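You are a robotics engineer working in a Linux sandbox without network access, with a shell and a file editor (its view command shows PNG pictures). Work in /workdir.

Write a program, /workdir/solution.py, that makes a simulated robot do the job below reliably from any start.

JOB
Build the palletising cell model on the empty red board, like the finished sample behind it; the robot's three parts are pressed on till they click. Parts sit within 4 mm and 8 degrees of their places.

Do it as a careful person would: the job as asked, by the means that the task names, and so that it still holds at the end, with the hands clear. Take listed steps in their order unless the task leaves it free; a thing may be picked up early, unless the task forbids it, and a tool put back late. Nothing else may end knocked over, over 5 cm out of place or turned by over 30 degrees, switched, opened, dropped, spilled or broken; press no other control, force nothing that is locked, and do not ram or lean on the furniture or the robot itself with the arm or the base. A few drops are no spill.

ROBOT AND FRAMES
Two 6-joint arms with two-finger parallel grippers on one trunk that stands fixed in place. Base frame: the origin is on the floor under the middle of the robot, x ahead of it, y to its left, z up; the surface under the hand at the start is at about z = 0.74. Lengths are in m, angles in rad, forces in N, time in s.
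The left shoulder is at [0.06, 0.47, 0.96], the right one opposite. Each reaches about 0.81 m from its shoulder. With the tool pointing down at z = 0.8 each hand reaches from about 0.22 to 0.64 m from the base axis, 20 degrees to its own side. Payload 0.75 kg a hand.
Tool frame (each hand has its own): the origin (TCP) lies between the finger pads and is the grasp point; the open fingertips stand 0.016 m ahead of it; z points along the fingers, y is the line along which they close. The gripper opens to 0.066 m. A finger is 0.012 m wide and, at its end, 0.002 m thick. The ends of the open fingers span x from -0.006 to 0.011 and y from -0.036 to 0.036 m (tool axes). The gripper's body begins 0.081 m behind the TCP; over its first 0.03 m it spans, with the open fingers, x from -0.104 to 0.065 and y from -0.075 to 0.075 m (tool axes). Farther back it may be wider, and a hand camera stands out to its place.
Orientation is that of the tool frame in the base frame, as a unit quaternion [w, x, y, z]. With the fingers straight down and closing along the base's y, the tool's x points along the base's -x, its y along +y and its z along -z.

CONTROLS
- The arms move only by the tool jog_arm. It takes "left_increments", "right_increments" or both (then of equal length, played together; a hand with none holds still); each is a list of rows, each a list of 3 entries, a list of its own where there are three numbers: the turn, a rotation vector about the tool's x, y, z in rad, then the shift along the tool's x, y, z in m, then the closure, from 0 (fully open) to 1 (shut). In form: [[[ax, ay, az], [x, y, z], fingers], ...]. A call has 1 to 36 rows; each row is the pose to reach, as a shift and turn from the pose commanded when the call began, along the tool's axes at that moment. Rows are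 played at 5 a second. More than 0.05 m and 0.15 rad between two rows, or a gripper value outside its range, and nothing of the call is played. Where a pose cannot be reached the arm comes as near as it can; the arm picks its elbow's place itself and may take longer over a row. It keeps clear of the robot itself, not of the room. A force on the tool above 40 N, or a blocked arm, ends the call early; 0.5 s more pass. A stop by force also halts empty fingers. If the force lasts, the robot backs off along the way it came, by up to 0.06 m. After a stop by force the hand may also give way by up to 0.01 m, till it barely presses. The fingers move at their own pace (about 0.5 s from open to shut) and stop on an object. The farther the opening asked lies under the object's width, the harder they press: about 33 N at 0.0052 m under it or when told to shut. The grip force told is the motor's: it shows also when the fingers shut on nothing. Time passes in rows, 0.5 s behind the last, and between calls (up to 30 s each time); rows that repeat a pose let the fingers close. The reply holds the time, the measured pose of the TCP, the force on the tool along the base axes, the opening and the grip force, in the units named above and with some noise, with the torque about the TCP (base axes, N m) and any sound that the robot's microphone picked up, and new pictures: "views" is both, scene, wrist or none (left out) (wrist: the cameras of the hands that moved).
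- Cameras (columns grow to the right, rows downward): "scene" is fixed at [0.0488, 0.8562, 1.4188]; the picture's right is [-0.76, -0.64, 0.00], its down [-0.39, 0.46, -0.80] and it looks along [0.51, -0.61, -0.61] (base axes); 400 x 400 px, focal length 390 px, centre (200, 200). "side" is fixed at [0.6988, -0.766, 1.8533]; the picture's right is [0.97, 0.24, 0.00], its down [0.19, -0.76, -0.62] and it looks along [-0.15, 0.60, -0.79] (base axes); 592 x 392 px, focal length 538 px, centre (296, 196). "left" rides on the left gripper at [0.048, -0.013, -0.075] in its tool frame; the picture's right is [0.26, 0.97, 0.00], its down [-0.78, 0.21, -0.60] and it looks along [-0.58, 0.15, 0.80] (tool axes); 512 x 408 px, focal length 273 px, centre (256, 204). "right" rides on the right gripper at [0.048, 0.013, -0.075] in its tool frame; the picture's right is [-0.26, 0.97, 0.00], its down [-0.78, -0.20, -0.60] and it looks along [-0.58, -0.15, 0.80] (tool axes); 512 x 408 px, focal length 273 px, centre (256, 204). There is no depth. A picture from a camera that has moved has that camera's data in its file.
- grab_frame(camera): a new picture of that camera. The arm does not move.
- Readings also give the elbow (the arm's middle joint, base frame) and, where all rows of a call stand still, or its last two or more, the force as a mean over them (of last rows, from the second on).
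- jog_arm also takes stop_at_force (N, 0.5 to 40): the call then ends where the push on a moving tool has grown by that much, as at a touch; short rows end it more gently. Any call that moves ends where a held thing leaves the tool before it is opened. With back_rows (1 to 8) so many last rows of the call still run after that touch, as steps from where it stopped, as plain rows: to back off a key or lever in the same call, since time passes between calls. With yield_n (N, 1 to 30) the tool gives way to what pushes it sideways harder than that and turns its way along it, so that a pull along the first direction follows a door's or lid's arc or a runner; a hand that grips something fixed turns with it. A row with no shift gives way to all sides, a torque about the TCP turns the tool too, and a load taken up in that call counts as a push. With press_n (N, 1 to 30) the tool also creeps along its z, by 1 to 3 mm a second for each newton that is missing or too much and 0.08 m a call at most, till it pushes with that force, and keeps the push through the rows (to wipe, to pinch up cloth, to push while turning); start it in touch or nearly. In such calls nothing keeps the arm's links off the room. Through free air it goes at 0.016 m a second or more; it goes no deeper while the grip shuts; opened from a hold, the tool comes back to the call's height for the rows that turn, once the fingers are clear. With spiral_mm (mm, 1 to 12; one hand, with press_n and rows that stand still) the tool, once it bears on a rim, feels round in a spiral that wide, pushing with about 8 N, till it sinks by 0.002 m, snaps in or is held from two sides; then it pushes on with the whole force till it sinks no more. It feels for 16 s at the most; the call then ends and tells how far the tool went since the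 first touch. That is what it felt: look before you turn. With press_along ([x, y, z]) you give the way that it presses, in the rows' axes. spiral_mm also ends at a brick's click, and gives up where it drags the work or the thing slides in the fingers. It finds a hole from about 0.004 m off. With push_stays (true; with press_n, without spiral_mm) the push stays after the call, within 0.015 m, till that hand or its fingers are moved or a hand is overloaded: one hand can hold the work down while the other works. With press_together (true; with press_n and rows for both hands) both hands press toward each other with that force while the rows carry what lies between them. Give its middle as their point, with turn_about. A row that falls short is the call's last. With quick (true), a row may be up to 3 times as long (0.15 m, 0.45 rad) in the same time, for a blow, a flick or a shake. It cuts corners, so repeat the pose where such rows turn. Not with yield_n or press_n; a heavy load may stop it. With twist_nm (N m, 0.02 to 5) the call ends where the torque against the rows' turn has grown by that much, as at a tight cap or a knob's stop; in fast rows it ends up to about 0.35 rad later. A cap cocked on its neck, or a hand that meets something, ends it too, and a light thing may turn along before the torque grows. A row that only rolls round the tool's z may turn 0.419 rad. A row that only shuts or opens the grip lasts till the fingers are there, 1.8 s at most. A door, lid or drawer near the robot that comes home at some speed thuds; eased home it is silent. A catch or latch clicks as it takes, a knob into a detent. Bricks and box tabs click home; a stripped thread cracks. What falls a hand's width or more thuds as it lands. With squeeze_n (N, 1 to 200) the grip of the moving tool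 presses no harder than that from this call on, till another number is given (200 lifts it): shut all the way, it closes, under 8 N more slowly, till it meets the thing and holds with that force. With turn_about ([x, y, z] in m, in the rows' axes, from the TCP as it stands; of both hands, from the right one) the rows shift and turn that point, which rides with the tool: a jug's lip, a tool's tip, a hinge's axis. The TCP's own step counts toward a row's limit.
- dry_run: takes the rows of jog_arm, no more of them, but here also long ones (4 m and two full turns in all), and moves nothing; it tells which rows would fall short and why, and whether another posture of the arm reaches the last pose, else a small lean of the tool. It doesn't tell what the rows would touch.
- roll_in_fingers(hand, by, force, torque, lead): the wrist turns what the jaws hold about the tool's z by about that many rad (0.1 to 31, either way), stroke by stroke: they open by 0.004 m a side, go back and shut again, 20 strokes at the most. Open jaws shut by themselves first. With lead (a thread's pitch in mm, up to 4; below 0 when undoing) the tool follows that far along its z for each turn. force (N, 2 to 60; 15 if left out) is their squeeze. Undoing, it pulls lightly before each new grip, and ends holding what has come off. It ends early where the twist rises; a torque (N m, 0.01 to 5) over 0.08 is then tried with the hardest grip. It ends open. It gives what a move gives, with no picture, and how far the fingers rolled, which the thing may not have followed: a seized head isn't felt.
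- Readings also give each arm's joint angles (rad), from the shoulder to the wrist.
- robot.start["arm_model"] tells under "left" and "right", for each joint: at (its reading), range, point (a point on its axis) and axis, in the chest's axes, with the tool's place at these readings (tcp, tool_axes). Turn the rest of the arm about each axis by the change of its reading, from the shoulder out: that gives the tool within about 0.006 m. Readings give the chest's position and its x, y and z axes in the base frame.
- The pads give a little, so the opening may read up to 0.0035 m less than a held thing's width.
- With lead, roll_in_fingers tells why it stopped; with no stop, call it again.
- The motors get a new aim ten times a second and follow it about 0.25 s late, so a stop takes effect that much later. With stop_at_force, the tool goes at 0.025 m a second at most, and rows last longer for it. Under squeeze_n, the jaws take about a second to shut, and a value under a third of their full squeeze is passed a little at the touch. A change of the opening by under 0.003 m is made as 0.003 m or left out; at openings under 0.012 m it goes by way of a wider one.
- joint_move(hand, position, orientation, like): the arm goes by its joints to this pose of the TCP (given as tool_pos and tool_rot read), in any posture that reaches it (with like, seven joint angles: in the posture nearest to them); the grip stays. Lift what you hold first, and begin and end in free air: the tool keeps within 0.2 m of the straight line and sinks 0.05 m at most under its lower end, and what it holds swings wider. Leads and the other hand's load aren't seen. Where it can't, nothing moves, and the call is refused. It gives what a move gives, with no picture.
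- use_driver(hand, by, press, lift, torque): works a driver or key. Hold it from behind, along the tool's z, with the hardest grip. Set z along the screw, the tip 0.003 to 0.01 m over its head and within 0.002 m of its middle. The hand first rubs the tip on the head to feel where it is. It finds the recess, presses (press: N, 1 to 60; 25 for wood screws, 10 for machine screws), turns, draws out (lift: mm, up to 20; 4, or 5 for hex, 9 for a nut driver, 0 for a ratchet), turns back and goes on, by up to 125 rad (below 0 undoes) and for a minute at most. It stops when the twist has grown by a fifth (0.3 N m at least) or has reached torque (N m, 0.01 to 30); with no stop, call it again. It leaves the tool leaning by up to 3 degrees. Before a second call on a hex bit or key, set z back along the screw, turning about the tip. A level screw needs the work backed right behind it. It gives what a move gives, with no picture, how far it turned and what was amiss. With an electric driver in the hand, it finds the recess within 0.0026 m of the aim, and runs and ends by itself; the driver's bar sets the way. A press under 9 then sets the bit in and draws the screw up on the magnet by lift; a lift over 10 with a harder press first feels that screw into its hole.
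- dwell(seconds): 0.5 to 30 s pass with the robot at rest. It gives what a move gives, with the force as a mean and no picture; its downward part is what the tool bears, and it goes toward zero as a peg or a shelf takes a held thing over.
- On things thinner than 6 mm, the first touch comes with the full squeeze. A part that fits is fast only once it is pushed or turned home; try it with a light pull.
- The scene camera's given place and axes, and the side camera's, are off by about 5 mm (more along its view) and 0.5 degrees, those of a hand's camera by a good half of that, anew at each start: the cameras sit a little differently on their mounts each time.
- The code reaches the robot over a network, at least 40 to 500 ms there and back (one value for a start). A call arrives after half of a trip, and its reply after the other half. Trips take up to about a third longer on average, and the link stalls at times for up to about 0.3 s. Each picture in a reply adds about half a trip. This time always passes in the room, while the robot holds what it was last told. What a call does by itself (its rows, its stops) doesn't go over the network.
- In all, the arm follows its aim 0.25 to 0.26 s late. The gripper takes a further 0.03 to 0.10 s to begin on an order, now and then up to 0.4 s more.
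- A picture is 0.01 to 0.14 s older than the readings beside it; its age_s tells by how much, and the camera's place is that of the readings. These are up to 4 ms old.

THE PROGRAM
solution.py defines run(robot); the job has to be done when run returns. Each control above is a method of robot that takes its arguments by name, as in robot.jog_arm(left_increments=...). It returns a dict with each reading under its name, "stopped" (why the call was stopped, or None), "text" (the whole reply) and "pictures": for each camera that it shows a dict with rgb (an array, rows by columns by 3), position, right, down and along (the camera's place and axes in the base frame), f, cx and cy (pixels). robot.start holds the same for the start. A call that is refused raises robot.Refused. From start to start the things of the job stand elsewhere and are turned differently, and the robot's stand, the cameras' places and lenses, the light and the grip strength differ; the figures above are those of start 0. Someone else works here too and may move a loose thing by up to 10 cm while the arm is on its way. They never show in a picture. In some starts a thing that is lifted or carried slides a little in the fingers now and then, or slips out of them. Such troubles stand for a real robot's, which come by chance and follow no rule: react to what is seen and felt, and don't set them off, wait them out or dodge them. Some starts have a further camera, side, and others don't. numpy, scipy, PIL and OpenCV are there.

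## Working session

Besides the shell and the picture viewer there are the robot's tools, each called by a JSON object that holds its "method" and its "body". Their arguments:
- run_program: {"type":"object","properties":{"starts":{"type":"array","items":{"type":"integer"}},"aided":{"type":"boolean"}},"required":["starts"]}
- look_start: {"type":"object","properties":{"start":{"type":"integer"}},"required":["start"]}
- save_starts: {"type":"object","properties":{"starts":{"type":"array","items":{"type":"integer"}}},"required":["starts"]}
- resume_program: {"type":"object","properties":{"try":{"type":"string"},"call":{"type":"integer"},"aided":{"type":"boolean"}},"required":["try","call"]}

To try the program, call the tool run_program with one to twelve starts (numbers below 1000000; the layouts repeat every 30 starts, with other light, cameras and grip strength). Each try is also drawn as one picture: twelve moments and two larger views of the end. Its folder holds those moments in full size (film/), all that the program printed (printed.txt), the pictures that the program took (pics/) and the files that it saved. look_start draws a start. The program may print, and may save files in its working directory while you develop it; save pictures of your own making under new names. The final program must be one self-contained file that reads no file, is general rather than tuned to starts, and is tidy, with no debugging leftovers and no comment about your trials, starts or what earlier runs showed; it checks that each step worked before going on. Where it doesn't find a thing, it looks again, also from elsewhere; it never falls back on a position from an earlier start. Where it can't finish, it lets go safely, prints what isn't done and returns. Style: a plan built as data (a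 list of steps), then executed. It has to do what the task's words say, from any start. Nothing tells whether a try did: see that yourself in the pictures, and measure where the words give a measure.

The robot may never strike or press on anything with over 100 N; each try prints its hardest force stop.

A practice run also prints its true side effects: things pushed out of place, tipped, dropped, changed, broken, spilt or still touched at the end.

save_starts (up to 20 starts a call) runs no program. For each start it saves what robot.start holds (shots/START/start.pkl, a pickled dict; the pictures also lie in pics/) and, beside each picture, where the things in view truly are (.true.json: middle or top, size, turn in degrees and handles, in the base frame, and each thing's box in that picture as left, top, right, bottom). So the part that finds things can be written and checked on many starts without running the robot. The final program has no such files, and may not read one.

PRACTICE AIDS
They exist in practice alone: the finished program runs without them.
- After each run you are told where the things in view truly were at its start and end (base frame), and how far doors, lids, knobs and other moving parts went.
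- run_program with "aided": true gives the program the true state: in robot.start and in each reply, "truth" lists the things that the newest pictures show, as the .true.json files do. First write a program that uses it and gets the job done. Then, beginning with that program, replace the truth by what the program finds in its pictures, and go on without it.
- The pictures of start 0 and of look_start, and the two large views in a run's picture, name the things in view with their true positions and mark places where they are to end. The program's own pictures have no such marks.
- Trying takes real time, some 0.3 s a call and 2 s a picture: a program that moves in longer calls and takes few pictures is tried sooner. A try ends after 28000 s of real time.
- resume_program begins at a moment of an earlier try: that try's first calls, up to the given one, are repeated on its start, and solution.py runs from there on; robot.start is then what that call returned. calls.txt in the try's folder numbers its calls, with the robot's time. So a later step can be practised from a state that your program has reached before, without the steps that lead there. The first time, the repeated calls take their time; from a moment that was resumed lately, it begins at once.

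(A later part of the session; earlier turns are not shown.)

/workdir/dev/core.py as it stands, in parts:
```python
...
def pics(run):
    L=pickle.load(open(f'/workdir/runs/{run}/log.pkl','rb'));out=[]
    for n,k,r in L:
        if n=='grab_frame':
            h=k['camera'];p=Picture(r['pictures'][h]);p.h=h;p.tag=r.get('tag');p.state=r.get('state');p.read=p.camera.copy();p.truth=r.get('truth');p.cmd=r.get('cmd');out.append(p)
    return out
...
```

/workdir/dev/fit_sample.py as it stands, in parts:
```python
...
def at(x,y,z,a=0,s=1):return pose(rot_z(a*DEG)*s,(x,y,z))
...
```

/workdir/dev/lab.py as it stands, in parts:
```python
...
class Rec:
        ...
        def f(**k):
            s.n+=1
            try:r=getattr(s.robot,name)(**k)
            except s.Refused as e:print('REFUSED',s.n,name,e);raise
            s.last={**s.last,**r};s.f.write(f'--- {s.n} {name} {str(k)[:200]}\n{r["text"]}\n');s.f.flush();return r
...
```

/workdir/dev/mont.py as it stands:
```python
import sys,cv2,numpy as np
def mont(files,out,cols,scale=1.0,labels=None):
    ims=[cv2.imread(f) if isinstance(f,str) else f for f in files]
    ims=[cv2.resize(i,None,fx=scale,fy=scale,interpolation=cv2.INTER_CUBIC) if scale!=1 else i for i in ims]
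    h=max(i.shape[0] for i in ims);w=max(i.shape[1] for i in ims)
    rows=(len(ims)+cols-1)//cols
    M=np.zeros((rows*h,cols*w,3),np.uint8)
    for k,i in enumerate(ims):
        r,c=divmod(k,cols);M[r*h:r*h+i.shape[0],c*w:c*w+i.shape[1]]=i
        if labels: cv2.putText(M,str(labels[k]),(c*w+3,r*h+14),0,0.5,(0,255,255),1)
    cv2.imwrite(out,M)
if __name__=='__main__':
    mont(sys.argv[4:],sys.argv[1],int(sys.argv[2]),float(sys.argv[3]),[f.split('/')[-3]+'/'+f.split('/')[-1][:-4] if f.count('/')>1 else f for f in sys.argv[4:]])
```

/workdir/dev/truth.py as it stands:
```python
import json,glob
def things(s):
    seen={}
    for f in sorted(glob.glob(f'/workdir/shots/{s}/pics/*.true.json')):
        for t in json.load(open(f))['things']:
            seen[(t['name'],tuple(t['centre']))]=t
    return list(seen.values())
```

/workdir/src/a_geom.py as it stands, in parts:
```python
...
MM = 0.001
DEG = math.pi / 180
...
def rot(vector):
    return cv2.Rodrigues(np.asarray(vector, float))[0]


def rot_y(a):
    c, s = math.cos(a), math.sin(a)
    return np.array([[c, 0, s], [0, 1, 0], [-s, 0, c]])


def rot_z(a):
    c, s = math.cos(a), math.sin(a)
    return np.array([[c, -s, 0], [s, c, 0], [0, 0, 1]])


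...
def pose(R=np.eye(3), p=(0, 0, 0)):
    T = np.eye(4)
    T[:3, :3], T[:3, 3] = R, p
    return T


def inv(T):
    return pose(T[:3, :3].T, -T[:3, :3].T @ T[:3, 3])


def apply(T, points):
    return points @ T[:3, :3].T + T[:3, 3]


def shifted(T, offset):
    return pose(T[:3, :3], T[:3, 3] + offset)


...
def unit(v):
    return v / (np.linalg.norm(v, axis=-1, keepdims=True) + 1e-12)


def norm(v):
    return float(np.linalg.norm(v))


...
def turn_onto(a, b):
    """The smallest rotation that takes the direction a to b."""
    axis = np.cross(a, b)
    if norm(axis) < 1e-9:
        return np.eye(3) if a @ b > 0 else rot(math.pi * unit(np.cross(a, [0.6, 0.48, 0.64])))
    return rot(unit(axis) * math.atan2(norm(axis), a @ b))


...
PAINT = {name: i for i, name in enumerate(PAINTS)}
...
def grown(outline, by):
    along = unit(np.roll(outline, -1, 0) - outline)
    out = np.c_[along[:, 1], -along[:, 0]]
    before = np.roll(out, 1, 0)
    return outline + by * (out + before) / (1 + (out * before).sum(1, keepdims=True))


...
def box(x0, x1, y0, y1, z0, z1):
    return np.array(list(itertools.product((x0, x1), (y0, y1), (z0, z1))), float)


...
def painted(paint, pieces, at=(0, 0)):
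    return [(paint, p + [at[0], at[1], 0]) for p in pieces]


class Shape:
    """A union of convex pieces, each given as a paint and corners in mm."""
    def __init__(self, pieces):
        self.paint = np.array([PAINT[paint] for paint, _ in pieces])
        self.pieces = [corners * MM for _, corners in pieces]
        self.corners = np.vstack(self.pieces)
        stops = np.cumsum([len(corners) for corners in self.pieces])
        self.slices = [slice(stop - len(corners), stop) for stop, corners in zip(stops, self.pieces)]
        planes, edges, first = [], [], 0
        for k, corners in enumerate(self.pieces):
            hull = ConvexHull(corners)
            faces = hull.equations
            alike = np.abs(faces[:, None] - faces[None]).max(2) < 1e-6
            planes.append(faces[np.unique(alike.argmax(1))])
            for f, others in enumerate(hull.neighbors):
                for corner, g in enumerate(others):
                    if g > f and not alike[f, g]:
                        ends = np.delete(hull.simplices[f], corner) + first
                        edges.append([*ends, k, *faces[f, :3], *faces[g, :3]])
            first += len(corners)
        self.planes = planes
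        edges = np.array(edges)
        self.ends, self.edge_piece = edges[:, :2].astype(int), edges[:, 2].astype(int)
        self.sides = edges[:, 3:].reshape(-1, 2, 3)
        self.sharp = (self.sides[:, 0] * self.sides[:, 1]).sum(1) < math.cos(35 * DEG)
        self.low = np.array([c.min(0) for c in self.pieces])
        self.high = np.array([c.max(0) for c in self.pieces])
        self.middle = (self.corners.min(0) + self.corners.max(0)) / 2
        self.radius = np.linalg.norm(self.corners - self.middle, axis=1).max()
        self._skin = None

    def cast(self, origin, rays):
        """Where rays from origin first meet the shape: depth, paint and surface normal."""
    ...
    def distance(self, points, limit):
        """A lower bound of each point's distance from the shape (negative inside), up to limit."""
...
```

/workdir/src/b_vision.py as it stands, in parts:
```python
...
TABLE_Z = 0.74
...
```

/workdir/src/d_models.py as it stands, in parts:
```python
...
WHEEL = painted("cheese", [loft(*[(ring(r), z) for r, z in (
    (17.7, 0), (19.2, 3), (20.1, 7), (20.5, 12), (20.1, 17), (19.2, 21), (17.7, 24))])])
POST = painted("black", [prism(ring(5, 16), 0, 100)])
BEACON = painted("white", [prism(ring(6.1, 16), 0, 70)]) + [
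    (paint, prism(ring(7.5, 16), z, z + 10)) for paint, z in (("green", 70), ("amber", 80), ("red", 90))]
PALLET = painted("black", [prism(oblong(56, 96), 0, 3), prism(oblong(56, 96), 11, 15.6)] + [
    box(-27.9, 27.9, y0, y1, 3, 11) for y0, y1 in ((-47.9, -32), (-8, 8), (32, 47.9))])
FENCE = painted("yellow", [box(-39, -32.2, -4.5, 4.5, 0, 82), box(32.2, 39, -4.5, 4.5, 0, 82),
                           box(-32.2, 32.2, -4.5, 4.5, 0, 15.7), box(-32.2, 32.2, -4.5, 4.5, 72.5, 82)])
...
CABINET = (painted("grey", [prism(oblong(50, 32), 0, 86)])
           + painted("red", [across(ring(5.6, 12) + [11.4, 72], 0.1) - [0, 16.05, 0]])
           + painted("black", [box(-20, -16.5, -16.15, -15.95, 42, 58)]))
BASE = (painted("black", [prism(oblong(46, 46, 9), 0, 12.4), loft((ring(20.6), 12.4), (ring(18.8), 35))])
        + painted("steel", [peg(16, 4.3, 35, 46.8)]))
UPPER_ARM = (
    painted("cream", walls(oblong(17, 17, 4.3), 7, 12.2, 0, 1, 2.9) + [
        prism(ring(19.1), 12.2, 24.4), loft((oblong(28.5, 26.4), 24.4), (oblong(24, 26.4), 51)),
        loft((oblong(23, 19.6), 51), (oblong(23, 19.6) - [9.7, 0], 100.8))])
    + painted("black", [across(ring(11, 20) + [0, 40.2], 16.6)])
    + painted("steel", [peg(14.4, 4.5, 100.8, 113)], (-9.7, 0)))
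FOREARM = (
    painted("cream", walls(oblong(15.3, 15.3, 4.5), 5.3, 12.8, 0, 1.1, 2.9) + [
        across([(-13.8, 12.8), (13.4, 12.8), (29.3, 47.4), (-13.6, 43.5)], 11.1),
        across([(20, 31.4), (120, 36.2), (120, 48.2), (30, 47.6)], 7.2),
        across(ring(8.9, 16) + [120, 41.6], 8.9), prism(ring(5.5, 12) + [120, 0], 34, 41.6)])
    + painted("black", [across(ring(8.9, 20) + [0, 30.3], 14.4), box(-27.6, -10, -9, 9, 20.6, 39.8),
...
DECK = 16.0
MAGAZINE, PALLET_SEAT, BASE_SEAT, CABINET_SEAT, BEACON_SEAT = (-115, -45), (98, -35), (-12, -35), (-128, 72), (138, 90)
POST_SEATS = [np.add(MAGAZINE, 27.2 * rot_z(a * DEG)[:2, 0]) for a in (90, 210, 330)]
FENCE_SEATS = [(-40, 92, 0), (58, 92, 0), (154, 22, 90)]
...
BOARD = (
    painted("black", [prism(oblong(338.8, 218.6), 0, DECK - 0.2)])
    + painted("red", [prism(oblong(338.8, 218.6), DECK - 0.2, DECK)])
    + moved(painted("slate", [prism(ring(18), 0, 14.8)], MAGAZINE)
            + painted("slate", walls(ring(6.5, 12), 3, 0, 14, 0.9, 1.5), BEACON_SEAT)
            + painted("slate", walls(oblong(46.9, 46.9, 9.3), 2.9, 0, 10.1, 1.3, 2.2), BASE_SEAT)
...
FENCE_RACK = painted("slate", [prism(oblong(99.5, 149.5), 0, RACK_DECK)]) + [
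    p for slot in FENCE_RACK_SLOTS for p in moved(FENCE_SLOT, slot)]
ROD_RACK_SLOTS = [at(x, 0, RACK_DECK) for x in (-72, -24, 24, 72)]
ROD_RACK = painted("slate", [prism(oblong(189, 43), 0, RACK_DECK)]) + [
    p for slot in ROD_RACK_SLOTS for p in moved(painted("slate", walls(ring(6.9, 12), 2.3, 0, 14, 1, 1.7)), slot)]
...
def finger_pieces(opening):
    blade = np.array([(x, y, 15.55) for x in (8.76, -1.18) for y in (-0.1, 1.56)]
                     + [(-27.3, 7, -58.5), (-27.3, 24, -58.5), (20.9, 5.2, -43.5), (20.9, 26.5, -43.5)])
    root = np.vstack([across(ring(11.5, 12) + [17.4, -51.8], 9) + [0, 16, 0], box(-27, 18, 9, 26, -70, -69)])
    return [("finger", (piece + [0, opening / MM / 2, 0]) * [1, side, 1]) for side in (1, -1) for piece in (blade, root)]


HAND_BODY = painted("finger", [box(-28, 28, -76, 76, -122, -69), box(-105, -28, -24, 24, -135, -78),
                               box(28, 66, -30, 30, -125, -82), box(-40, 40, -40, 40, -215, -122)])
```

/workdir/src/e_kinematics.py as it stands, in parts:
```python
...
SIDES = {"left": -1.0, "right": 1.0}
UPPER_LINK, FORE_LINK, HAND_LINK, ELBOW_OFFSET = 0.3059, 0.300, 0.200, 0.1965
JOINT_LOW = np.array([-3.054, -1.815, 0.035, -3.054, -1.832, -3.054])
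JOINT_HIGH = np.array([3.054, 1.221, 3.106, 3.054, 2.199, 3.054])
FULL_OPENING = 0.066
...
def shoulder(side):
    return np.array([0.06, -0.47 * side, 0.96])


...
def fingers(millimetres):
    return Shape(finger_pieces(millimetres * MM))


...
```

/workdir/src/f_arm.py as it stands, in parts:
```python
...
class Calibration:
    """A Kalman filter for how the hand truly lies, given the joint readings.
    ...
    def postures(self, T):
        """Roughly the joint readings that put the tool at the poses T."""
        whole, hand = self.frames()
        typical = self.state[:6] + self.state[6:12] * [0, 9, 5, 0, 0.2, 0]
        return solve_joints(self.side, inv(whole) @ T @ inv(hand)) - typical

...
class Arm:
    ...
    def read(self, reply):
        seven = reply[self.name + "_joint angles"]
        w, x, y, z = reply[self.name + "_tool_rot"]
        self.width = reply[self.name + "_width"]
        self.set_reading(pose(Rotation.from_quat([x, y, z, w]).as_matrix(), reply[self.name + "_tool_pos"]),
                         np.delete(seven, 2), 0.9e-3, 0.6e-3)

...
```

```bash
cd /workdir; export OMP_NUM_THREADS=1 OPENBLAS_NUM_THREADS=1
python - <<'E'
s=open('src/a_geom.py').read()
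s=s.replace("""        self._skin = None

""","""
    def skin(self, spacing):
        \"\"\"Points all over the surface, about that far apart.\"\"\"
        points = []
        for corners in self.pieces:
            for a, b, c in corners[ConvexHull(corners).simplices]:
                n = math.ceil(2 * max(norm(b - a), norm(c - a), norm(c - b)) / spacing)
                i, j = np.tril_indices(n + 1)
                points.append(a + np.outer(i - j, b - a) / n + np.outer(j, c - a) / n)
        points = np.vstack(points)
        cells = np.round(points / spacing).astype(int)
        outer_first = np.argsort(-np.linalg.norm(points - self.middle, axis=1))
        return points[outer_first[np.unique(cells[outer_first], axis=0, return_index=True)[1]]]

""")
open('src/a_geom.py','w').write(s)
E
cat > src/g_kinds.py <<'E'


# ---------------------------------------------------------------- how each kind of part is held and where it goes

PAD = np.array([0.003, 0.0, 0.008])
FINGER_ROOM = 0.014
Grasps = namedtuple("Grasps", "tools widths costs pinches")


def pinch(centre, closing, width, cost=0.0):
    """Where the pads may hold a part (mm), and how poor a hold that is."""
    return np.array(centre) * MM, unit(np.array(closing, float)), width * MM, cost


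def some(grasps, which):
    return Grasps(*[column[which] for column in grasps])


class Kind:
    """A kind of thing: its shape, the turns that leave it the same, how it rests and how it is held."""

    def __init__(self, name, pieces, paint, spins=1, pinches=(), lying=()):
        self.name, self.paint, self.pinches = name, PAINT[paint], pinches
        self.shape = Shape(pieces)
        self.spins = np.array([at(yaw=360 * i / spins) for i in range(spins)])
        self.round = spins > 4
        self.rests = [self.rest_on(np.array(down, float)) for down in (-Z, *lying)]

    def rest_on(self, down):
        """The pose in which it lies on level ground, on the face of its hull nearest to that side."""
        faces = ConvexHull(self.shape.corners).equations
        weights = [ConvexHull(piece).volume for piece in self.shape.pieces]
        mass = np.average([piece.mean(0) for piece in self.shape.pieces], 0, weights)
        faces = faces[faces[:, :3] @ down > math.cos(20 * DEG)]
        face = faces[np.argmax(faces[:, :3] @ mass + faces[:, 3] + 0.02 * faces[:, :3] @ down)]
        return pose(turn_onto(face[:3], -Z), (0, 0, -face[3]))

    @functools.cached_property
    def skin(self):
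        return self.shape.skin(0.004)

    @functools.cached_property
    def load(self):
        return self.shape.skin(0.008)

    @functools.cached_property
    def grasps(self):
        """Tool poses in the part's frame at which nothing but the pads touches it."""
        found = []
        for k, (centre, closing, width, cost) in enumerate(self.pinches):
            down = -X if abs(closing[2]) > 0.9 else unit(closing * closing[2] - Z)
            for y, angle in itertools.product((closing, -closing)[:1 if self.round else 2], range(0, 360, 10)):
                z = rot(y * angle * DEG) @ down
                R = np.array([np.cross(y, z), y, z]).T
                tool = pose(R, centre - R @ PAD)
                x, across_pads, z = apply(inv(tool), self.skin).T
                beside_finger = (z < 0.0155) & (x < 0.009 + 0.2 * (0.0155 - z)) & (x > -0.001 - 0.35 * (0.0155 - z))
                if not (z < -0.061).any() and np.abs(across_pads[beside_finger]).max() < width / 2 + 0.0009:
                    found.append((tool, width, cost, k))
        return Grasps(*map(np.array, zip(*found)))


def spokes(z, width, cost=0.0):
    return [pinch((0, 0, z), rot_z(a * DEG)[:, 0], width, cost) for a in range(0, 180, 15)]


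BEAM = (0.982, 0, 0.191)
KINDS = {kind.name: kind for kind in (
    Kind("board", BOARD, "red"),
    Kind("fence rack", FENCE_RACK, "slate", 2),
    Kind("rod rack", ROD_RACK, "slate", 2),
    Kind("wheel", WHEEL, "cheese", 24, [pinch((0, 0, 13), Y, 41), pinch((0, 0, 16), Y, 41, 0.5),
                                        pinch((8, 0, 12), Z, 24, 1.5)], [X]),
    Kind("post", POST, "black", 24, [pinch((0, 0, z), Y, 10, cost) for z, cost in (
        (95, 0.3), (88, 0), (70, 0), (50, 0), (30, 0.3), (12, 0.5))], [X]),
    Kind("beacon", BEACON, "white", 24, [pinch((0, 0, 90), Y, 15), pinch((0, 0, 78), Y, 15)] + [
        pinch((0, 0, z), Y, 12.2, 0.3) for z in (50, 32, 14)], [X]),
    Kind("pallet", PALLET, "black", 2, [pinch((0, y, z), X, 56, abs(y) / 60 + (z - 12) / 8)
                                        for y in (0, -20, 20, -38, 38) for z in (12, 15)]
         + [pinch((x, y, 7.8), Z, 15.6, 1.5) for x, y in ((18, 0), (0, 38))], [X, Y]),
    Kind("fence", FENCE, "yellow", 2, [pinch((x, 0, z), Y, 9, cost) for x, z, cost in (
        (0, 75, 0), (-18, 75, 0.1), (18, 75, 0.1), (-34, 75, 0.2), (34, 75, 0.2), (-35, 55, 0.4), (35, 55, 0.4),
        (-35, 32, 0.5), (35, 32, 0.5), (-33, 9, 0.5), (33, 9, 0.5), (0, 8, 0.5))], [Y]),
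    Kind("cabinet", CABINET, "grey", 1, [pinch((x, 0, z), Y, 32, abs(x) / 60) for x in (0, -14, 14) for z in (72, 45, 16)]
         + [pinch((0, 0, z), X, 50, 0.2) for z in (72, 45, 16)], [X, -X, Y, -Y, Z]),
    Kind("base", BASE, "black", 1, spokes(27, 39.6) + [
        pinch((0, 0, 43), axis, 16, 0.8) for axis in (X, Y)] + [
        pinch((0, 0, 9), axis, 46, 1.0) for axis in (X, Y)], [X, -X, Y, -Y]),
    Kind("upper arm", UPPER_ARM, "cream", 1, [
        pinch((0, 0, 40), Y, 33.2, 0.2), pinch((-2, 0, 66), Y, 19.6), pinch((-4, 0, 82), Y, 19.6, 0.1),
        pinch((-6, 0, 93), Y, 19.6, 0.3), pinch((-2.7, 0, 65), BEAM, 22.6, 0.2), pinch((-5.6, 0, 80), BEAM, 22.6, 0.2),
        pinch((-7.9, 0, 92), BEAM, 22.6, 0.4), pinch((0, 0, 40), X, 26.5, 0.5), pinch((0, 0, 4), X, 31, 0.6),
        pinch((0, 0, 4), Y, 31, 0.6)] + spokes(18.3, 38.2, 0.5)[::2], [Y, -Y, X, -X]),
    Kind("forearm", FOREARM, "cream", 1, [
        pinch((0, 0, 30.3), Y, 28.8), pinch((0, 0, 6), X, 25.9, 0.6), pinch((0, 0, 6), Y, 25.9, 0.6)] + [
        pinch((x, 0, 40.5), Y, 14.4, x / 100) for x in (48, 70, 95)] + [
        pinch((x, 0, z), (-0.03, 0, 1), width, x / 100) for x, z, width in ((48, 40.2, 15.4), (70, 40.8, 14.4), (95, 41.5, 13.3))],
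        [Y, -Y, Z]),
)}

Step = namedtuple("Step", "name kind seat depth after clicks aside", defaults=((), False, (0, 0, 0)))
BASE_HEIGHT, UPPER_ARM_HEIGHT = 35.4, 101.8
UPPER_ARM_SEAT = at(*BASE_SEAT, DECK + BASE_HEIGHT)
PLAN = (
    [Step("pallet", "pallet", at(*PALLET_SEAT, DECK), 0.005)]
    + [Step(f"pallet wheel {i + 1}", "wheel", at(*PALLET_SEAT, DECK + 15.8) @ at(y=y), 0.0, ("pallet",))
       for i, y in enumerate((24, -24))]
    + [Step(f"magazine wheel {i + 1}", "wheel", at(*MAGAZINE, DECK + 15 + 24 * i), 0.0, (f"magazine wheel {i}",)[:i])
       for i in range(3)]
    + [Step("base", "base", at(*BASE_SEAT, DECK), 0.010, clicks=True)]
    + [Step(f"post {i + 1}", "post", at(*seat, DECK), 0.014, ("magazine wheel 3",), aside=(*(seat - MAGAZINE) * 0.3 * MM, 0))
       for i, seat in enumerate(POST_SEATS)]
    + [Step("beacon", "beacon", at(*BEACON_SEAT, DECK), 0.014),
       Step("cabinet", "cabinet", at(*CABINET_SEAT, DECK), 0.010)]
    + [Step(f"fence {i + 1}", "fence", at(x, y, DECK, yaw), 0.010) for i, (x, y, yaw) in enumerate(FENCE_SEATS)]
    + [Step("upper arm", "upper arm", UPPER_ARM_SEAT, 0.012, ("base",), True),
       Step("forearm", "forearm", UPPER_ARM_SEAT @ at(-9.7, 0, UPPER_ARM_HEIGHT), 0.012, ("upper arm",), True)])
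E
cat > /tmp/a.py <<'E'
exec(open('dev/core.py').read())
for k in KINDS.values():
    t=time.time()
    if k.pinches:print(k.name,len(k.skin),len(k.load),np.bincount(k.grasps.pinches,minlength=len(k.pinches)),round(time.time()-t,2))
    print('   rests',[(np.round(-r[2,:3],2).tolist(),round(r[2,3]*1000,1)) for r in k.rests])
E
python /tmp/a.py; cat dev/fit_sample.py | head -40
```

```text
   rests [([-0.0, -0.0, -1.0], np.float64(-0.0))]
   rests [([-0.0, -0.0, -1.0], np.float64(-0.0))]
   rests [([-0.0, -0.0, -1.0], np.float64(-0.0))]
wheel 370 90 [36 36 36] 0.04
   rests [([-0.0, -0.0, -1.0], np.float64(-0.0)), ([0.99, -0.13, 0.08], np.float64(21.2))]
post 210 65 [27 27 33 36 33 27] 0.07
   rests [([-0.0, -0.0, -1.0], np.float64(-0.0)), ([0.98, 0.2, -0.0], np.float64(4.9))]
beacon 365 109 [27 29 30 31 27] 0.06
   rests [([-0.0, -0.0, -1.0], np.float64(-0.0)), ([0.98, -0.2, -0.02], np.float64(6.0))]
pallet 1608 351 [72 72 70 68 70 68 56 56 56 56 72 50] 0.11
   rests [([-0.0, -0.0, -1.0], np.float64(-0.0)), ([1.0, -0.0, -0.0], np.float64(28.0)), ([-0.0, 1.0, -0.0], np.float64(48.0))]
fence 640 230 [46 46 46 44 44 48 48 46 46 44 44 46] 0.08
   rests [([-0.0, -0.0, -1.0], np.float64(0.0)), ([-0.0, 1.0, -0.0], np.float64(4.5))]
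cabinet 1074 270 [54 72 54 54 72 56 54 72 56 58 72 62] 0.07
   rests [([-0.0, -0.0, -1.0], np.float64(-0.0)), ([1.0, -0.0, -0.0], np.float64(25.0)), ([-1.0, -0.0, -0.0], np.float64(25.0)), ([-0.0, 1.0, -0.0], np.float64(16.0)), ([0.0, -1.0, -0.0], np.float64(16.0)), ([0.0, 0.0, 1.0], np.float64(86.0))]
base 769 178 [38 40 42 44 42 40 38 40 42 44 42 40 14 14 72 72] 0.1
   rests [([-0.0, -0.0, -1.0], np.float64(-0.0)), ([0.98, -0.0, 0.18], np.float64(24.9)), ([-0.98, -0.0, 0.18], np.float64(24.9)), ([0.0, 0.98, 0.18], np.float64(24.9)), ([-0.0, -0.98, 0.18], np.float64(24.9))]
upper arm 1084 250 [40 42 52 52 42 52 50 24 26 24 54 13 13 52 26 26] 0.13
   rests [([-0.0, -0.0, -1.0], np.float64(-0.0)), ([-0.01, 1.0, 0.09], np.float64(21.3)), ([-0.01, -1.0, 0.09], np.float64(21.3)), ([0.98, -0.0, 0.22], np.float64(24.0)), ([-1.0, -0.0, -0.02], np.float64(18.8))]
forearm 1258 318 [44  0 32 28 31 18 34 32 18] 0.11
   rests [([-0.0, -0.0, -1.0], np.float64(0.0)), ([-0.02, 1.0, 0.04], np.float64(16.1)), ([-0.02, -1.0, 0.04], np.float64(16.1)), ([-0.03, -0.0, 1.0], np.float64(46.6))]
from parts0 import *
from fit_board import board
PB,TB=pickle.load(open('board2.pkl','rb'))
PB.update(mx=-115,my=-45,bx=-12,by=-35,px=98,py=-35,cx=-128,cy=72,f1=-40,f2=58,fy=92,f3x=154,f3y=22,kx=138,ky=90,L=338.8,W=218.6,z=12,dr=18,dh=14.7,mr=27.2,si=5.5,so=8.5,sh=14.1,ki=6.5,ko=9.5,kh=14,bi=46.9,pa=56.8,pb=96.8,ca=51,cb=33,fa=78.9,fb=9.8)
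PF,TF=pickle.load(open('fore.pkl','rb'))
PF=pickle.load(open('fore2.pkl','rb'))
Pb=dict(w=46,k=9,h=12.4,r0=20.6,r1=18.8,h1=35,p=16,pk=4.3,top=46.8)
PU=dict(si=17,sk=4.3,st=7,sh=12.2,sl=1,sd=2.9,r=19.1,z1=24.4,a0=28.5,b0=26.4,a1=24,z2=51,a2=23,b2=19.6,x2=0,a3=23,x3=-9.5,z3=100.8,dr=11,dz=40.2,dy=16.6,p=14.4,pk=4.5,top=113,e=.3)
PW=dict(r0=17.6,r1=19.2,r2=20.1,r3=20.5,h=24)
def at(x,y,z,a=0,s=1):return pose(rot_z(a*DEG)*s,(x,y,z))
def sample(P):
    g=type('g',(),P);b=type('b',(),PB);z=b.z
    out=board(PB)+moved(base(Pb),at(b.bx,b.by,z+g.zb))+moved(upper(PU),at(b.bx,b.by,z+g.zu,0,g.su/100))+moved(fore(PF),at(b.bx+g.xf,b.by,z+g.zf,0,g.sf/100)@pose(rot_y(g.tf*DEG)))
    out+=moved(pallet(dict(a=56,b=96,z0=3,z1=11,h=g.ph,c=27.8,y0=8,y1=32,y2=47.8)),at(b.px,b.py,z))
    out+=moved(wheel(PW),at(b.px+g.x1,b.py+g.y1,z+g.zw))+moved(wheel(PW),at(b.px+g.x2,b.py+g.y2,z+g.zw))
    for i in range(3):out+=moved(wheel(PW),at(b.mx,b.my,z+g.zm+i*g.dm))
    for a in(90,210,330):out+=moved(post(dict(pr=5,ph=100)),at(b.mx+b.mr*math.cos(a*DEG),b.my+b.mr*math.sin(a*DEG),z+g.zp))
    out+=moved(beacon(dict(sr=6,lr=7.5,l0=70,l1=80,l2=90,ph=100)),at(b.kx,b.ky,z+g.zk))
    out+=moved(cabinet(dict(a=50,b=32,h=86,r=5.6,x=11.4,z=72,hx=-20,hw=3.5,h0=42,h1=58)),at(b.cx,b.cy,z+g.zc))
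    F=fence(dict(w=39,wi=32,t=4.5,h=82,z0=g.f0,z1=g.f1))
    for T in(at(b.f1,b.fy,z+g.ze),at(b.f2,b.fy,z+g.ze),at(b.f3x,b.f3y,z+g.ze,90)):out+=moved(F,T)
    out+=painted('white',[box(-g.pa,g.pa,-g.pb,g.pb,-g.pz,0)])
    return out
P=dict(tf=0,zb=0,zu=36.5,su=100,xf=-9.5,zf=139,sf=100,ph=16,x1=0,y1=23,x2=0,y2=-23,zw=16,zm=15,dm=24,zp=0,zk=0,zc=0,ze=0,f0=15,f1=73,pa=180,pb=120,pz=55)
sh=Shape(sample(P));V=[]
for i in range(26,31):
    p=S5[i];like=likeness(p,np.zeros(3,np.float32));best=None
    T=TF[-1]@inv(at((PB['bx']-9.5)*MM,PB['by']*MM,.1475));T=pose(rot_z(-92*DEG),T[:3,3])
    for d in(-.015,0,.015):
        V1=start(p,sh,[shifted(T,Z*d)],50)
        m=fit(p,sh,V1['T'],spread(3*DEG,10*MM),p.fing,24)
        if best is None or m.share>best.share:best=m
    V.append(dict(p=p,T=best.pose,prior=best.pose,others=p.fing,share=best.share))
P=bundle(sample,P,[],V,(8,6,4,3,2,2),prior=4)
print([v['T'][:3,3]*1000 for v in V])
mont([draw(v['p'],[(Shape(sample(P)),v['T'])],v['others'],1.5) for v in V],'/workdir/view/a.png',3)
```

```bash
cd /workdir; export OMP_NUM_THREADS=1 OPENBLAS_NUM_THREADS=1
cat > src/h_room.py <<'E'


# ---------------------------------------------------------------- room for the hands

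def spaced(shape, spacing):
    points = shape.skin(spacing)
    return points[shape.distance(points, 0.01) > -1e-4]


BODY = Shape(HAND_BODY)
BODY_POINTS = spaced(BODY, 0.018)
FINGER = Shape(finger_pieces(0)[:2])
FINGER_POINTS = np.vstack([FINGER.corners[:4], [p for p in spaced(FINGER, 0.005) if p[2] > -0.015],
                           [p for p in spaced(FINGER, 0.009) if p[2] <= -0.015]])
HAND_BALLS = np.array([(0, y, -0.095, 0.042) for y in (-0.05, 0, 0.05)] + [
    (-0.075, 0, -0.106, 0.045), (0.042, 0, -0.103, 0.04), (0, 0, -0.145, 0.055), (0, 0, -0.2, 0.06)])


def opening_for(width):
    return np.minimum(width + FINGER_ROOM, FULL_OPENING)


def finger_points(opening):
    """Points on both fingers, for one opening or many."""
    one = FINGER_POINTS + np.asarray(opening)[..., None, None] / 2 * Y
    return np.concatenate([one, one * [1, -1, 1]], -2)


def apply_all(poses, points):
    return points @ poses[..., :3, :3].swapaxes(-1, -2) + poses[..., None, :3, 3]


def arm_balls(side, tools):
    """Balls (centre and radius) that cover the hand's body and the forearm, for many tool poses."""
    hand = apply_all(tools, HAND_BALLS[:, :3])
    wrist, top = hand[..., -1, :], shoulder(side)
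    out = unit(wrist - top)
    half = np.linalg.norm(wrist - top, axis=-1, keepdims=True) / 2
    elbow = top + half * out + np.sqrt(np.maximum(FORE_LINK ** 2 - half ** 2, 0)) * unit(Z - out * out[..., 2:])
    forearm = wrist[..., None, :] + np.linspace(0.2, 1, 5)[:, None] * (elbow - wrist)[..., None, :]
    return np.concatenate([hand, forearm], -2), np.r_[HAND_BALLS[:, 3], [0.05] * 5]


def balls_apart(a, b):
    gaps = np.linalg.norm(a[0][..., :, None, :] - b[0][..., None, :, :], axis=-1) - a[1][:, None] - b[1]
    return gaps.min((-1, -2))


class Relief:
    """The heights of all that stands on the table. What is above it can be reached from straight above."""
    CELL, CORNER, CELLS = 0.0015, np.array([0.1, -0.95]), np.array([700, 1270])

    def __init__(self, scene):
        top = np.zeros(self.CELLS, np.uint16)
        pieces = [apply(T, corners) for shape, T in scene for corners in shape.pieces]
        for corners in sorted(pieces, key=lambda corners: corners[:, 2].max()):
            outline_ = np.round((corners[:, :2] - self.CORNER)[:, ::-1] / self.CELL * 8).astype(np.int32)
            height = max(0, round((corners[:, 2].max() - TABLE_Z) * 1e4))
            cv2.fillConvexPoly(top, cv2.convexHull(outline_), height, cv2.LINE_8, 3)
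        self.grown = [top]
        for i in range(16):
            self.grown.append(cv2.dilate(self.grown[-1], cv2.getStructuringElement(1 - i % 2, (3, 3))))

    def gap(self, points, margin):
        """How far the points are above the relief, when that is grown sideways by the margin."""
        cells = np.clip(((points[..., :2] - self.CORNER) / self.CELL + 0.5).astype(int), 0, self.CELLS - 1)
        return points[..., 2] - TABLE_Z - 1e-4 * self.grown[round(margin / self.CELL)][cells[..., 0], cells[..., 1]]

    def body_gap(self, side, tools, margin):
        centres, radii = arm_balls(side, tools)
        under_forearm = self.gap(centres[..., -5:, :], 0.024) - radii[-5:]
        return np.minimum(self.gap(apply_all(tools, BODY_POINTS), margin).min(-1), under_forearm.min(-1))

    def is_clear(self, side, tools, carried, margin):
        """Whether the hand, with the points it carries (fingers and load), stays that far above everything."""
        return ((self.gap(apply_all(tools, carried), min(margin, 0.024)).min(-1) > margin)
                & (self.body_gap(side, tools, 0.024) > margin))


def posture_costs(arm, tools, lenient=False):
    """How awkward each tool pose is for the arm (inf: out of reach), and the joint readings for it."""
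    q = arm.calibration.postures(tools)
    room = np.minimum(q - JOINT_LOW, JOINT_HIGH - q).min(-1)
    bend, pitch = q[..., 2] + arm.calibration.state[2] - ELBOW_OFFSET, np.abs(q[..., 4])
    strict = 0.0 if lenient else 1.0
    ok = (room > 0.03 + 0.05 * strict) & (bend > 0.17 + 0.11 * strict) & (pitch > 0.15 + 0.08 * strict)
    cost = (2 * np.maximum(0.25 - room, 0) + 2 * np.maximum(0.6 - bend, 0) + 2 * np.maximum(0.6 - pitch, 0)
            + 0.15 * q[..., 3] ** 2 + 0.02 * q[..., 5] ** 2 + 0.5 * (q[..., 4] < 0))
    cost = np.where(ok, cost, np.inf)
    best = cost.argmin(-1)
    return cost.min(-1), np.take_along_axis(q, best[..., None, None], -2)[..., 0, :]


def hold_costs(arm, tools, widths, relief, lenient=False):
    """How poor it is to take or let go of a part with the tool at each pose (inf: not possible)."""
    costs = np.full(len(tools), np.inf)
    i = np.flatnonzero((tools[:, 2, 2] < -0.15) & (np.abs(tools[:, 2, 1]) < (0.42 if lenient else 0.3)))
    cost, q = posture_costs(arm, tools[i], lenient)
    higher = tools[i].copy()
    higher[:, 2, 3] += 0.035
    cost_higher, q_higher = posture_costs(arm, higher, True)
    ok = np.isfinite(cost + cost_higher) & (np.abs(q - q_higher).max(-1) < 0.8)
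    i, cost = i[ok], cost[ok]
    ok = relief.body_gap(arm.side, tools[i], 0.009 if lenient else 0.012) > (0.003 if lenient else 0.007)
    i, cost = i[ok], cost[ok]
    points = apply_all(tools[i], np.concatenate([finger_points(opening_for(widths[i])), finger_points(widths[i])], -2))
    gap = relief.gap(points, 0.0 if lenient else 0.0015).min(-1)
    tight = 0.6 * (relief.gap(points, 0.0045).min(-1) < 0) + 0.3 * (relief.body_gap(arm.side, tools[i], 0.021) < 0.015)
    tilt, camera_low = np.arccos(np.minimum(-tools[i, 2, 2], 1)), np.maximum(-tools[i, 2, 0], 0)
    cost += tight + 200 * np.maximum(0.003 - gap, 0) + 0.9 * tilt ** 2 + camera_low + 2 * np.abs(tools[i, 2, 1])
    costs[i] = np.where(gap > (-0.002 if lenient else 0.001), cost, np.inf)
    return costs


def hands_apart(giver, giver_width, taker, taker_width):
    """The least gap between two hands on one part, while one comes and the other goes; fingers count double."""
    T = inv(giver) @ taker
    slides = [T, shifted(T, -0.025 * T[:3, 2]), shifted(T, 0.025 * Z)]
    theirs = np.vstack([finger_points(opening_for(taker_width)), finger_points(taker_width)])
    theirs, body = (np.vstack([apply(S, points) for S in slides]) for points in (theirs, BODY_POINTS))
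    tips = [fingers(round(w / MM)) for w in (giver_width, float(opening_for(giver_width)))]
    return min(BODY.distance(np.vstack([theirs, body]), 0.05).min(), tips[1].distance(body, 0.05).min(),
               2 * min(shape.distance(theirs, 0.025).min() for shape in tips))
E
cat > src/i_routes.py <<'E'


# ---------------------------------------------------------------- routes: which hand takes a part, how, and by way of what

Hold = namedtuple("Hold", "arm tool width cost")
Route = namedtuple("Route", "cost hold then", defaults=(None,))
Put = namedtuple("Put", "pose final")
Pass = namedtuple("Pass", "giver_pose taker")
TRANSFER_COST = 2.0


@functools.lru_cache(maxsize=None)
def meeting_poses(side):
    """Poses of a hand that holds a part out to the other one."""
    return np.array([pose(rot_z((90 * side + turn) * DEG) @ rot_y((90 + dip) * DEG) @ rot_z(roll * DEG), (x, y, z))
                     for x in (0.36, 0.44) for y in (-0.08, 0, 0.08) for z in (0.9, 0.98, 1.06)
                     for turn in range(-75, 31, 15) for turn in [turn * side] for dip in range(-15, 76, 15)
                     for roll in range(0, 360, 30)])


class Router:
    """Finds the cheapest way to bring a part to its place: directly, by way of the table, or from hand to hand."""

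    def __init__(self, arms, kind, relief, goal, clicks):
        self.arms, self.kind, self.relief, self.goal, self.clicks = arms, kind, relief, goal, clicks
        self.all_holds = [Hold(arm, *grasp) for arm in arms for grasp in zip(*kind.grasps[:3])]
        self.meetings = {}

    def rate(self, holds, T, lenient=False):
        """Each hold's cost with the part at T, and the turn of the part that suits it best."""
        costs, spins = np.full((len(holds), len(self.kind.spins)), np.inf), self.kind.spins
        for arm in self.arms:
            i = [k for k, hold in enumerate(holds) if hold.arm is arm]
            if i:
                tools = T @ spins @ np.array([holds[k].tool for k in i])[:, None]
                widths = np.repeat([holds[k].width for k in i], len(spins))
                costs[i] = hold_costs(arm, tools.reshape(-1, 4, 4), widths, self.relief, lenient).reshape(len(i), -1)
        return costs.min(1), spins[costs.argmin(1)]

    def picks(self, T, lenient=False):
        """The ways to pick the part up at T, best first."""
        costs, spins = self.rate(self.all_holds, T, lenient)
        return sorted([Hold(h.arm, spin @ h.tool, h.width, h.cost + cost)
                       for h, cost, spin in zip(self.all_holds, costs, spins) if cost < np.inf], key=lambda h: h.cost)

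    def finishes(self, holds, lenient=False):
        """Routes by which these holds put the part straight in its place."""
        costs, spins = self.rate(holds, shifted(self.goal, 0.002 * Z), lenient)
        if self.clicks:
            off_axis = np.array([norm(apply(hold.tool, PAD)[:2]) for hold in holds])
            costs = np.where(off_axis < 0.012, 1.5 * costs + 80 * off_axis, np.inf)
        return sorted([Route(h.cost + cost, h, Put(self.goal @ spin, True))
                       for h, cost, spin in zip(holds, costs, spins) if cost < np.inf], key=lambda route: route.cost)

    def spots(self):
        """Free and level places between the arms at which the part can stand."""
        foot = self.kind.load * [1, 1, 0]
        places = [(x, y) for x in np.arange(0.33, 0.6, 0.015) for y in np.arange(-0.21, 0.22, 0.015)]
        places.sort(key=lambda p: math.hypot(p[0] - 0.06, abs(p[1]) + 0.47))
        found = []
        for yaw in range(0, 1 if self.kind.round else 360 // len(self.kind.spins), 30):
            poses = np.array([pose(rot_z(yaw * DEG), (x, y, TABLE_Z)) for x, y in places])
            points = apply_all(poses, foot)
            highest, lowest = -self.relief.gap(points, 0.009).min(1), -self.relief.gap(points * 1.0, 0).max(1)
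            poses[:, 2, 3] += highest
            taken = []
            for T in poses[(highest - lowest < 0.001) & (highest < DECK * MM + 0.002)]:
                if len(taken) < (12 if self.kind.round else 4) and all(norm(T[:3, 3] - U[:3, 3]) > 0.04 for U in taken):
                    taken.append(T)
            found += taken
        return found

    def by_table(self, holds, onward, lenient):
        best = Route(np.inf, None)
        holds, onward = varied(holds, 16), varied(onward, 16)
        for T in self.spots() if self.kind.stands and onward else ():
            second = self.rate([route.hold for route in onward], T)[0] + [route.cost for route in onward]
            if second.min() + holds[0].cost + TRANSFER_COST < best.cost:
                first, spins = self.rate(holds, T, lenient)
                first += [hold.cost for hold in holds]
                i, cost = first.argmin(), first.min() + second.min() + TRANSFER_COST
                if cost < best.cost:
                    best = Route(cost, holds[i], Put(T @ spins[i], False))
        return best

    def meeting(self, giver, taker):
        """The giver's best tool pose for a handover, and its cost."""
        if giver.arm not in self.meetings:
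            poses = meeting_poses(giver.arm.side)
            costs = posture_costs(giver.arm, poses)[0] + 3 * (poses[:, 2, 3] - 0.9)
            self.meetings[giver.arm] = poses[costs < 2], costs[costs < 2]
        poses, costs = self.meetings[giver.arm]
        theirs = poses @ (inv(giver.tool) @ taker.tool)
        their_costs, q = posture_costs(taker.arm, theirs)
        costs = costs + their_costs
        carried = np.vstack([finger_points(FULL_OPENING), apply(inv(giver.tool), self.kind.load)])
        for i in np.argsort(costs)[:min(60, np.isfinite(costs).sum())]:
            back, their_back = (T @ pose(p=-0.06 * Z) for T in (poses[i], theirs[i]))
            their_back_cost, back_q = posture_costs(taker.arm, their_back, True)
            mine, others = arm_balls(giver.arm.side, poses[i]), arm_balls(taker.arm.side, theirs[i])
            if (np.isfinite(their_back_cost + posture_costs(giver.arm, back, True)[0]) and np.abs(back_q - q[i]).max() < 1
                    and balls_apart(mine, (others[0][-6:], others[1][-6:])) > 0.03
                    and balls_apart((mine[0][-6:], mine[1][-6:]), others) > 0.03
                    and self.relief.is_clear(giver.arm.side, np.array([poses[i], back]), carried, 0.022).all()
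                    and self.relief.is_clear(taker.arm.side, np.array([theirs[i], their_back]),
                                             finger_points(FULL_OPENING), 0.022).all()):
                return poses[i], costs[i]
        return None, np.inf

    def by_air(self, holds, onward, lenient, patience=400):
        best = Route(np.inf, None)
        spins = self.kind.spins[::3 if self.kind.round else 1]
        takers = [(route.hold._replace(tool=spin @ route.hold.tool), route.cost) for route in onward for spin in spins]
        if not takers:
            return best
        a, b = np.array([hold.tool for hold in holds]), np.array([hold.tool for hold, _ in takers])
        facing = a[:, :3, 2] @ b[:, :3, 2].T
        apart = np.linalg.norm(apply_all(a, PAD[None]) - apply_all(b, PAD[None])[:, 0], axis=2)
        other = np.array([hold.arm.side for hold in holds])[:, None] != [hold.arm.side for hold, _ in takers]
        costs = np.add.outer([hold.cost for hold in holds], [cost for _, cost in takers]) + TRANSFER_COST
        costs = np.where(other & (facing < 0.4) & (apart > 0.018), costs + 0.5 * (facing + 1), np.inf)
        order = np.argsort(costs, axis=None)[:min(20000, np.isfinite(costs).sum())]
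        for i, j in zip(*np.unravel_index(order, costs.shape)):
            if costs[i, j] + 0.3 > best.cost or patience <= 0:
                break
            giver, taker = holds[i], takers[j][0]
            bodies = [(apply(hold.tool, HAND_BALLS[:, :3]), HAND_BALLS[:, 3]) for hold in (giver, taker)]
            if balls_apart(*bodies) < 0.012:
                continue
            gap, patience = hands_apart(giver.tool, giver.width, taker.tool, taker.width), patience - 1
            if gap > (0.016 if lenient else 0.022):
                T, cost = self.meeting(giver, taker)
                cost, patience = cost + costs[i, j] + 20 * max(0.04 - gap, 0), patience - 8
                if cost < best.cost:
                    best = Route(cost, giver, Pass(T, taker))
        return best

    def route(self, holds, lenient=False):
        """The best route that begins with one of these holds; its cost is inf if there is none."""
        best = (self.finishes(holds, lenient) + [Route(np.inf, None)])[0]
        if not holds or best.cost < holds[0].cost + TRANSFER_COST + 0.5:
            return best
        onward = self.finishes(self.all_holds)
        options = [best, self.by_table(holds, onward, lenient), self.by_air(holds, onward, lenient)]
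        return min(options, key=lambda route: route.cost)


def varied(options, count):
    """The best few holds (or routes) for each arm that are not much alike."""
    chosen = []
    for option in options:
        hold = getattr(option, "hold", option)
        rivals = [h for h in (getattr(o, "hold", o) for o in chosen) if h.arm is hold.arm]
        if len(rivals) < count and all(np.abs(h.tool - hold.tool)[:3].max(0) @ [1, 0, 1, 20] > 0.3 for h in rivals):
            chosen.append(option)
    return chosen
E
python - <<'E'
s=open('src/g_kinds.py').read()
s=s.replace("        self.round = spins > 4\n","        self.round = spins > 4\n        self.stands = name in (\"wheel\", \"pallet\", \"cabinet\", \"base\", \"upper arm\")\n")
s=s.replace('''def some(grasps, which):
    return Grasps(*[column[which] for column in grasps])


''','')
open('src/g_kinds.py','w').write(s)
E
cat > dev/t_plan.py <<'E'
exec(open('/workdir/dev/core.py').read())
from truth import things
NAMES={'model wheel':'wheel','magazine post':'post','model beacon':'beacon','model pallet':'pallet','model fence':'fence','model cabinet':'cabinet','robot base':'base','model board':'board'}
class FakeArm:
    def __init__(s,n):s.name=n;s.side=SIDES[n];s.calibration=Calibration(s.side)
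def layout(s):
    L=[(NAMES[t['name']],pose(rot_z(t['yaw']*DEG),[*t['centre'][:2],t['foot_top_z'][0]])) for t in things(s) if t['name'] in NAMES]
    B=[T for k,T in L if k=='board'][0]
    F=[T for k,T in L if k=='fence'];c=np.mean([T[:3,3] for T in F],0);L.append(('fence rack',pose(F[0][:3,:3],[*c[:2],.74])))
    P=[T[:3,3] for k,T in L if k=='post'];b=[T[:3,3] for k,T in L if k=='beacon'][0];d=unit(b-P[0]);L.append(('rod rack',pose(rot_z(math.atan2(d[1],d[0])),[*(b-.072*d)[:2],.74])))
    if len(P)<3:L=[x for x in L if x[0]!='post']+[('post',L[-1][1]@u) for u in ROD_RACK_SLOTS[:3]]
    x0=max(.72,apply(B,KINDS['board'].shape.corners)[:,0].max()+.03)
    fixed=[(Shape(painted('white',[box(0,240,-180,180,0,175),box(50,110,-140,40,0,265)])),pose(p=(x0,B[1,3],.74)))]
    rng=np.random.default_rng(s)
    for n in('upper arm','forearm'):
        k=KINDS[n];R=Relief([(KINDS[a].shape,T) for a,T in L]+fixed)
        while 1:
            T=pose(rot_z(rng.uniform(0,6.3)),(rng.uniform(.3,.72),rng.uniform(-.6,-.1),.74))@k.rests[1+rng.integers(2)]@pose(p=-k.shape.middle*[1,0,1]);p=apply(T,k.load)*[1,1,0]+[0,0,.741]
            if R.gap(p,.024).min()>0 and p[:,0].min()>.26:break
        L.append((n,T))
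    return L,B,fixed
def desc(T,h):
    t=T@h.tool;return f"{h.arm.name[0]}{math.degrees(math.acos(min(1,-t[2,2]))):.0f}{'v' if t[2,0]<-.1 else ''}"
if __name__=='__main__':
  arms=[FakeArm(n) for n in SIDES]
  for s in map(int,sys.argv[1:]):
    L,B,fixed=layout(s);placed=[];out=[];t0=time.time()
    for st in PLAN:
        best=None;k=KINDS[st.kind]
        for i,(n,T) in enumerate(L):
            if n!=st.kind:continue
            R=Relief([(KINDS[a].shape,U) for j,(a,U) in enumerate(L) if j!=i]+fixed+placed);ro=Router(arms,k,R,B@st.seat,st.clicks);pk=ro.picks(T);r=ro.route(pk)
            if best is None or r.cost<best[0].cost:best=(r,i,ro,pk)
        r,i,ro,pk=best;T=L.pop(i)[1];placed.append((k.shape,B@st.seat))
        if r.hold is None:out.append(f'!!{st.name}(picks {len(pk)} fin {len(ro.finishes(ro.all_holds))})');continue
        how='P' if isinstance(r.then,Pass) else '' if r.then.final else 'T'
        if how or r.cost>3:out.append(f'{st.name[:2]}{st.name[-1]}:{how}{r.cost:.1f}')
    print(s,' '.join(out),f'{time.time()-t0:.0f}s',flush=True)
E
(python dev/t_plan.py $(seq 0 14) > /tmp/p1.txt 2>&1 &  python dev/t_plan.py $(seq 15 29) > /tmp/p2.txt 2>&1; wait); cat /tmp/p1.txt /tmp/p2.txt
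```

```text
0 !!magazine wheel 3(picks 0 fin 32) bae:T2.0 fe1:P4.1 !!fence 2(picks 0 fin 16) !!fence 3(picks 0 fin 174) upm:P3.7 !!forearm(picks 0 fin 22) 4s
1 ben:P5.7 fe1:P4.2 !!upper arm(picks 0 fin 199) fom:P4.0 3s
2 ben:P5.2 !!fence 1(picks 184 fin 0) fe2:4.5 upm:P3.7 fom:P4.1 3s
3 ben:P5.3 fe1:P5.8 !!fence 2(picks 192 fin 0) upm:4.0 fom:P3.9 4s
4 fe1:P4.2 fe2:P4.5 fe3:3.6 upm:P3.8 fom:P3.9 5s
5 !!magazine wheel 3(picks 0 fin 50) bae:T3.6 ben:P5.2 cat:T4.4 !!fence 1(picks 182 fin 0) upm:3.4 fom:P4.2 3s
6 pa1:T2.0 !!magazine wheel 3(picks 0 fin 54) ben:P5.1 !!cabinet(picks 0 fin 67) !!fence 1(picks 176 fin 0) upm:P3.9 fom:P4.0 4s
7 pa1:T2.1 pa2:T2.1 ben:P5.3 cat:T3.1 fe1:4.2 upm:3.5 fom:P4.1 5s
8 !!magazine wheel 3(picks 0 fin 45) fe1:P5.1 upm:P3.7 fom:P4.0 4s
9 bae:T2.0 fe1:P4.1 fe2:P4.4 upm:P3.4 fom:P4.0 4s
10 fe1:P4.1 fe2:P4.8 upm:P3.4 !!forearm(picks 7 fin 21) 3s
11 !!magazine wheel 3(picks 0 fin 43) upm:T6.2 fom:P4.5 3s
12 !!magazine wheel 3(picks 0 fin 58) ben:P5.4 fe1:3.8 upm:3.7 fom:P4.3 4s
13 !!magazine wheel 3(picks 0 fin 42) cat:T3.5 !!upper arm(picks 0 fin 164) !!forearm(picks 23 fin 0) 2s
14 !!magazine wheel 3(picks 0 fin 32) bae:T2.5 ben:P5.5 !!fence 1(picks 90 fin 0) !!fence 2(picks 154 fin 0) upm:P3.8 fom:P3.9 3s
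15 !!magazine wheel 3(picks 0 fin 50) ben:3.2 fe1:P4.2 upm:P3.5 fom:P3.9 5s
16 !!magazine wheel 3(picks 0 fin 30) bae:T2.7 !!cabinet(picks 229 fin 0) upm:P3.4 fom:P4.2 3s
17 fe1:P4.3 upm:P3.8 fom:P4.0 3s
18 bae:T2.0 fe1:P4.1 fe2:P4.7 upm:P3.6 fom:P3.9 4s
19 bae:T2.0 fe1:P4.1 fe2:P5.2 upm:P3.9 fom:P3.9 3s
20 pat:T3.7 ma1:T2.0 ma2:T2.2 ma3:T2.8 po1:3.6 po2:P4.9 po3:P5.3 fe3:P4.9 upm:T7.1 !!forearm(picks 31 fin 16) 5s
21 bae:T3.8 fe1:P4.2 upm:P3.7 fom:P3.9 3s
22 pat:T2.7 ma3:T2.6 fe3:P4.3 upm:P3.7 !!forearm(picks 16 fin 14) 4s
23 bae:T2.4 ben:P5.2 fe1:P4.6 !!fence 2(picks 178 fin 0) upm:P3.7 fom:P3.9 3s
24 pat:T4.2 fe2:P5.5 fe3:P5.8 !!upper arm(picks 0 fin 144) fom:P4.7 4s
25 ben:P4.8 fe1:P5.0 upm:4.0 fom:P4.0 4s
26 cat:T3.4 fe1:P4.8 upm:3.3 fom:P3.9 4s
27 !!magazine wheel 3(picks 0 fin 32) bae:T2.5 upm:P3.4 fom:P4.3 3s
28 fe1:P4.7 upm:T5.2 fom:P4.8 4s
29 !!base(picks 0 fin 108) ben:3.7 !!fence 1(picks 198 fin 0) !!fence 2(picks 220 fin 0) upm:P3.6 fom:P3.7 3s
```

```bash
cd /workdir; export OMP_NUM_THREADS=1 OPENBLAS_NUM_THREADS=1
cat > /tmp/a.py <<'E'
import sys;sys.path.insert(0,'/workdir/dev')
from t_plan import *
def short(k,T,mask=None,maxtilt=75):
    g=k.grasps;t=(T@k.spins[:,None]@g.tools[None]).reshape(-1,4,4);ok=t[:,2,2]<-math.cos(maxtilt*DEG)
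    if mask is not None:ok&=np.tile(mask,len(k.spins))
    ok&=np.abs(t[:,2,1])<.3
    w=t[ok,:3,3]-.2*t[ok,:3,2];return min(np.linalg.norm(w-shoulder(s),axis=1).min() for s in(1,-1))-.6
for s in range(30):
    L,B,fixed=layout(s);o=[]
    for st in PLAN:
        k=KINDS[st.kind];m=np.linalg.norm(apply_all(k.grasps.tools,PAD[None])[:,0,:2],axis=1)<.012 if st.clicks else None
        d=short(k,B@st.seat,m,71)
        if d>-.012:o.append(f'{st.name} {d*1000:.0f}')
    for n,T in L:
        if n in('fence','cabinet','base'):
            d=short(KINDS[n],T,None,71)
            if d>-.012:o.append(f'pick {n} {d*1000:.0f}')
    if o:print(s,B[:2,3],o)
E
python /tmp/a.py
cat > /tmp/b.py <<'E'
exec(open('dev/core.py').read())
import glob
for r in('005_start0','006_start0','007_start0'):
    try:
        P=pics(r)
    except Exception as e:print(r,e);continue
    sc=[(int(((p.rgb[...,0]>100)&(p.rgb[...,2]<.3*p.rgb[...,0])&(p.rgb[...,1]>.72*p.rgb[...,0])).sum()),r,i) for i,p in enumerate(P)]
    print(sorted(sc)[-3:])
    if r=='006_start0':Q=[P[i] for _,_,i in sorted(sc)[-3:]]
mont([(255*(p.rgb[...,::-1]/255.)**.7).astype(np.uint8) for p in Q],'view/f.png',3,1.2)
E
python /tmp/b.py
```

```text
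3 [0.53 0.02] ['fence 2 14']
5 [ 0.5 -0. ] ['fence 1 -10']
13 [ 0.45 -0.04] ['forearm -4']
14 [0.57 0.09] ['fence 1 23', 'fence 2 47']
23 [0.52 0.07] ['fence 2 -7']
29 [0.53 0.08] ['fence 2 5']
[(3063, '005_start0', 19), (3359, '005_start0', 27), (4860, '005_start0', 25)]
[(2524, '006_start0', 11), (8869, '006_start0', 13), (12904, '006_start0', 12)]
[(5376, '007_start0', 16), (5997, '007_start0', 17), (9747, '007_start0', 18)]
```

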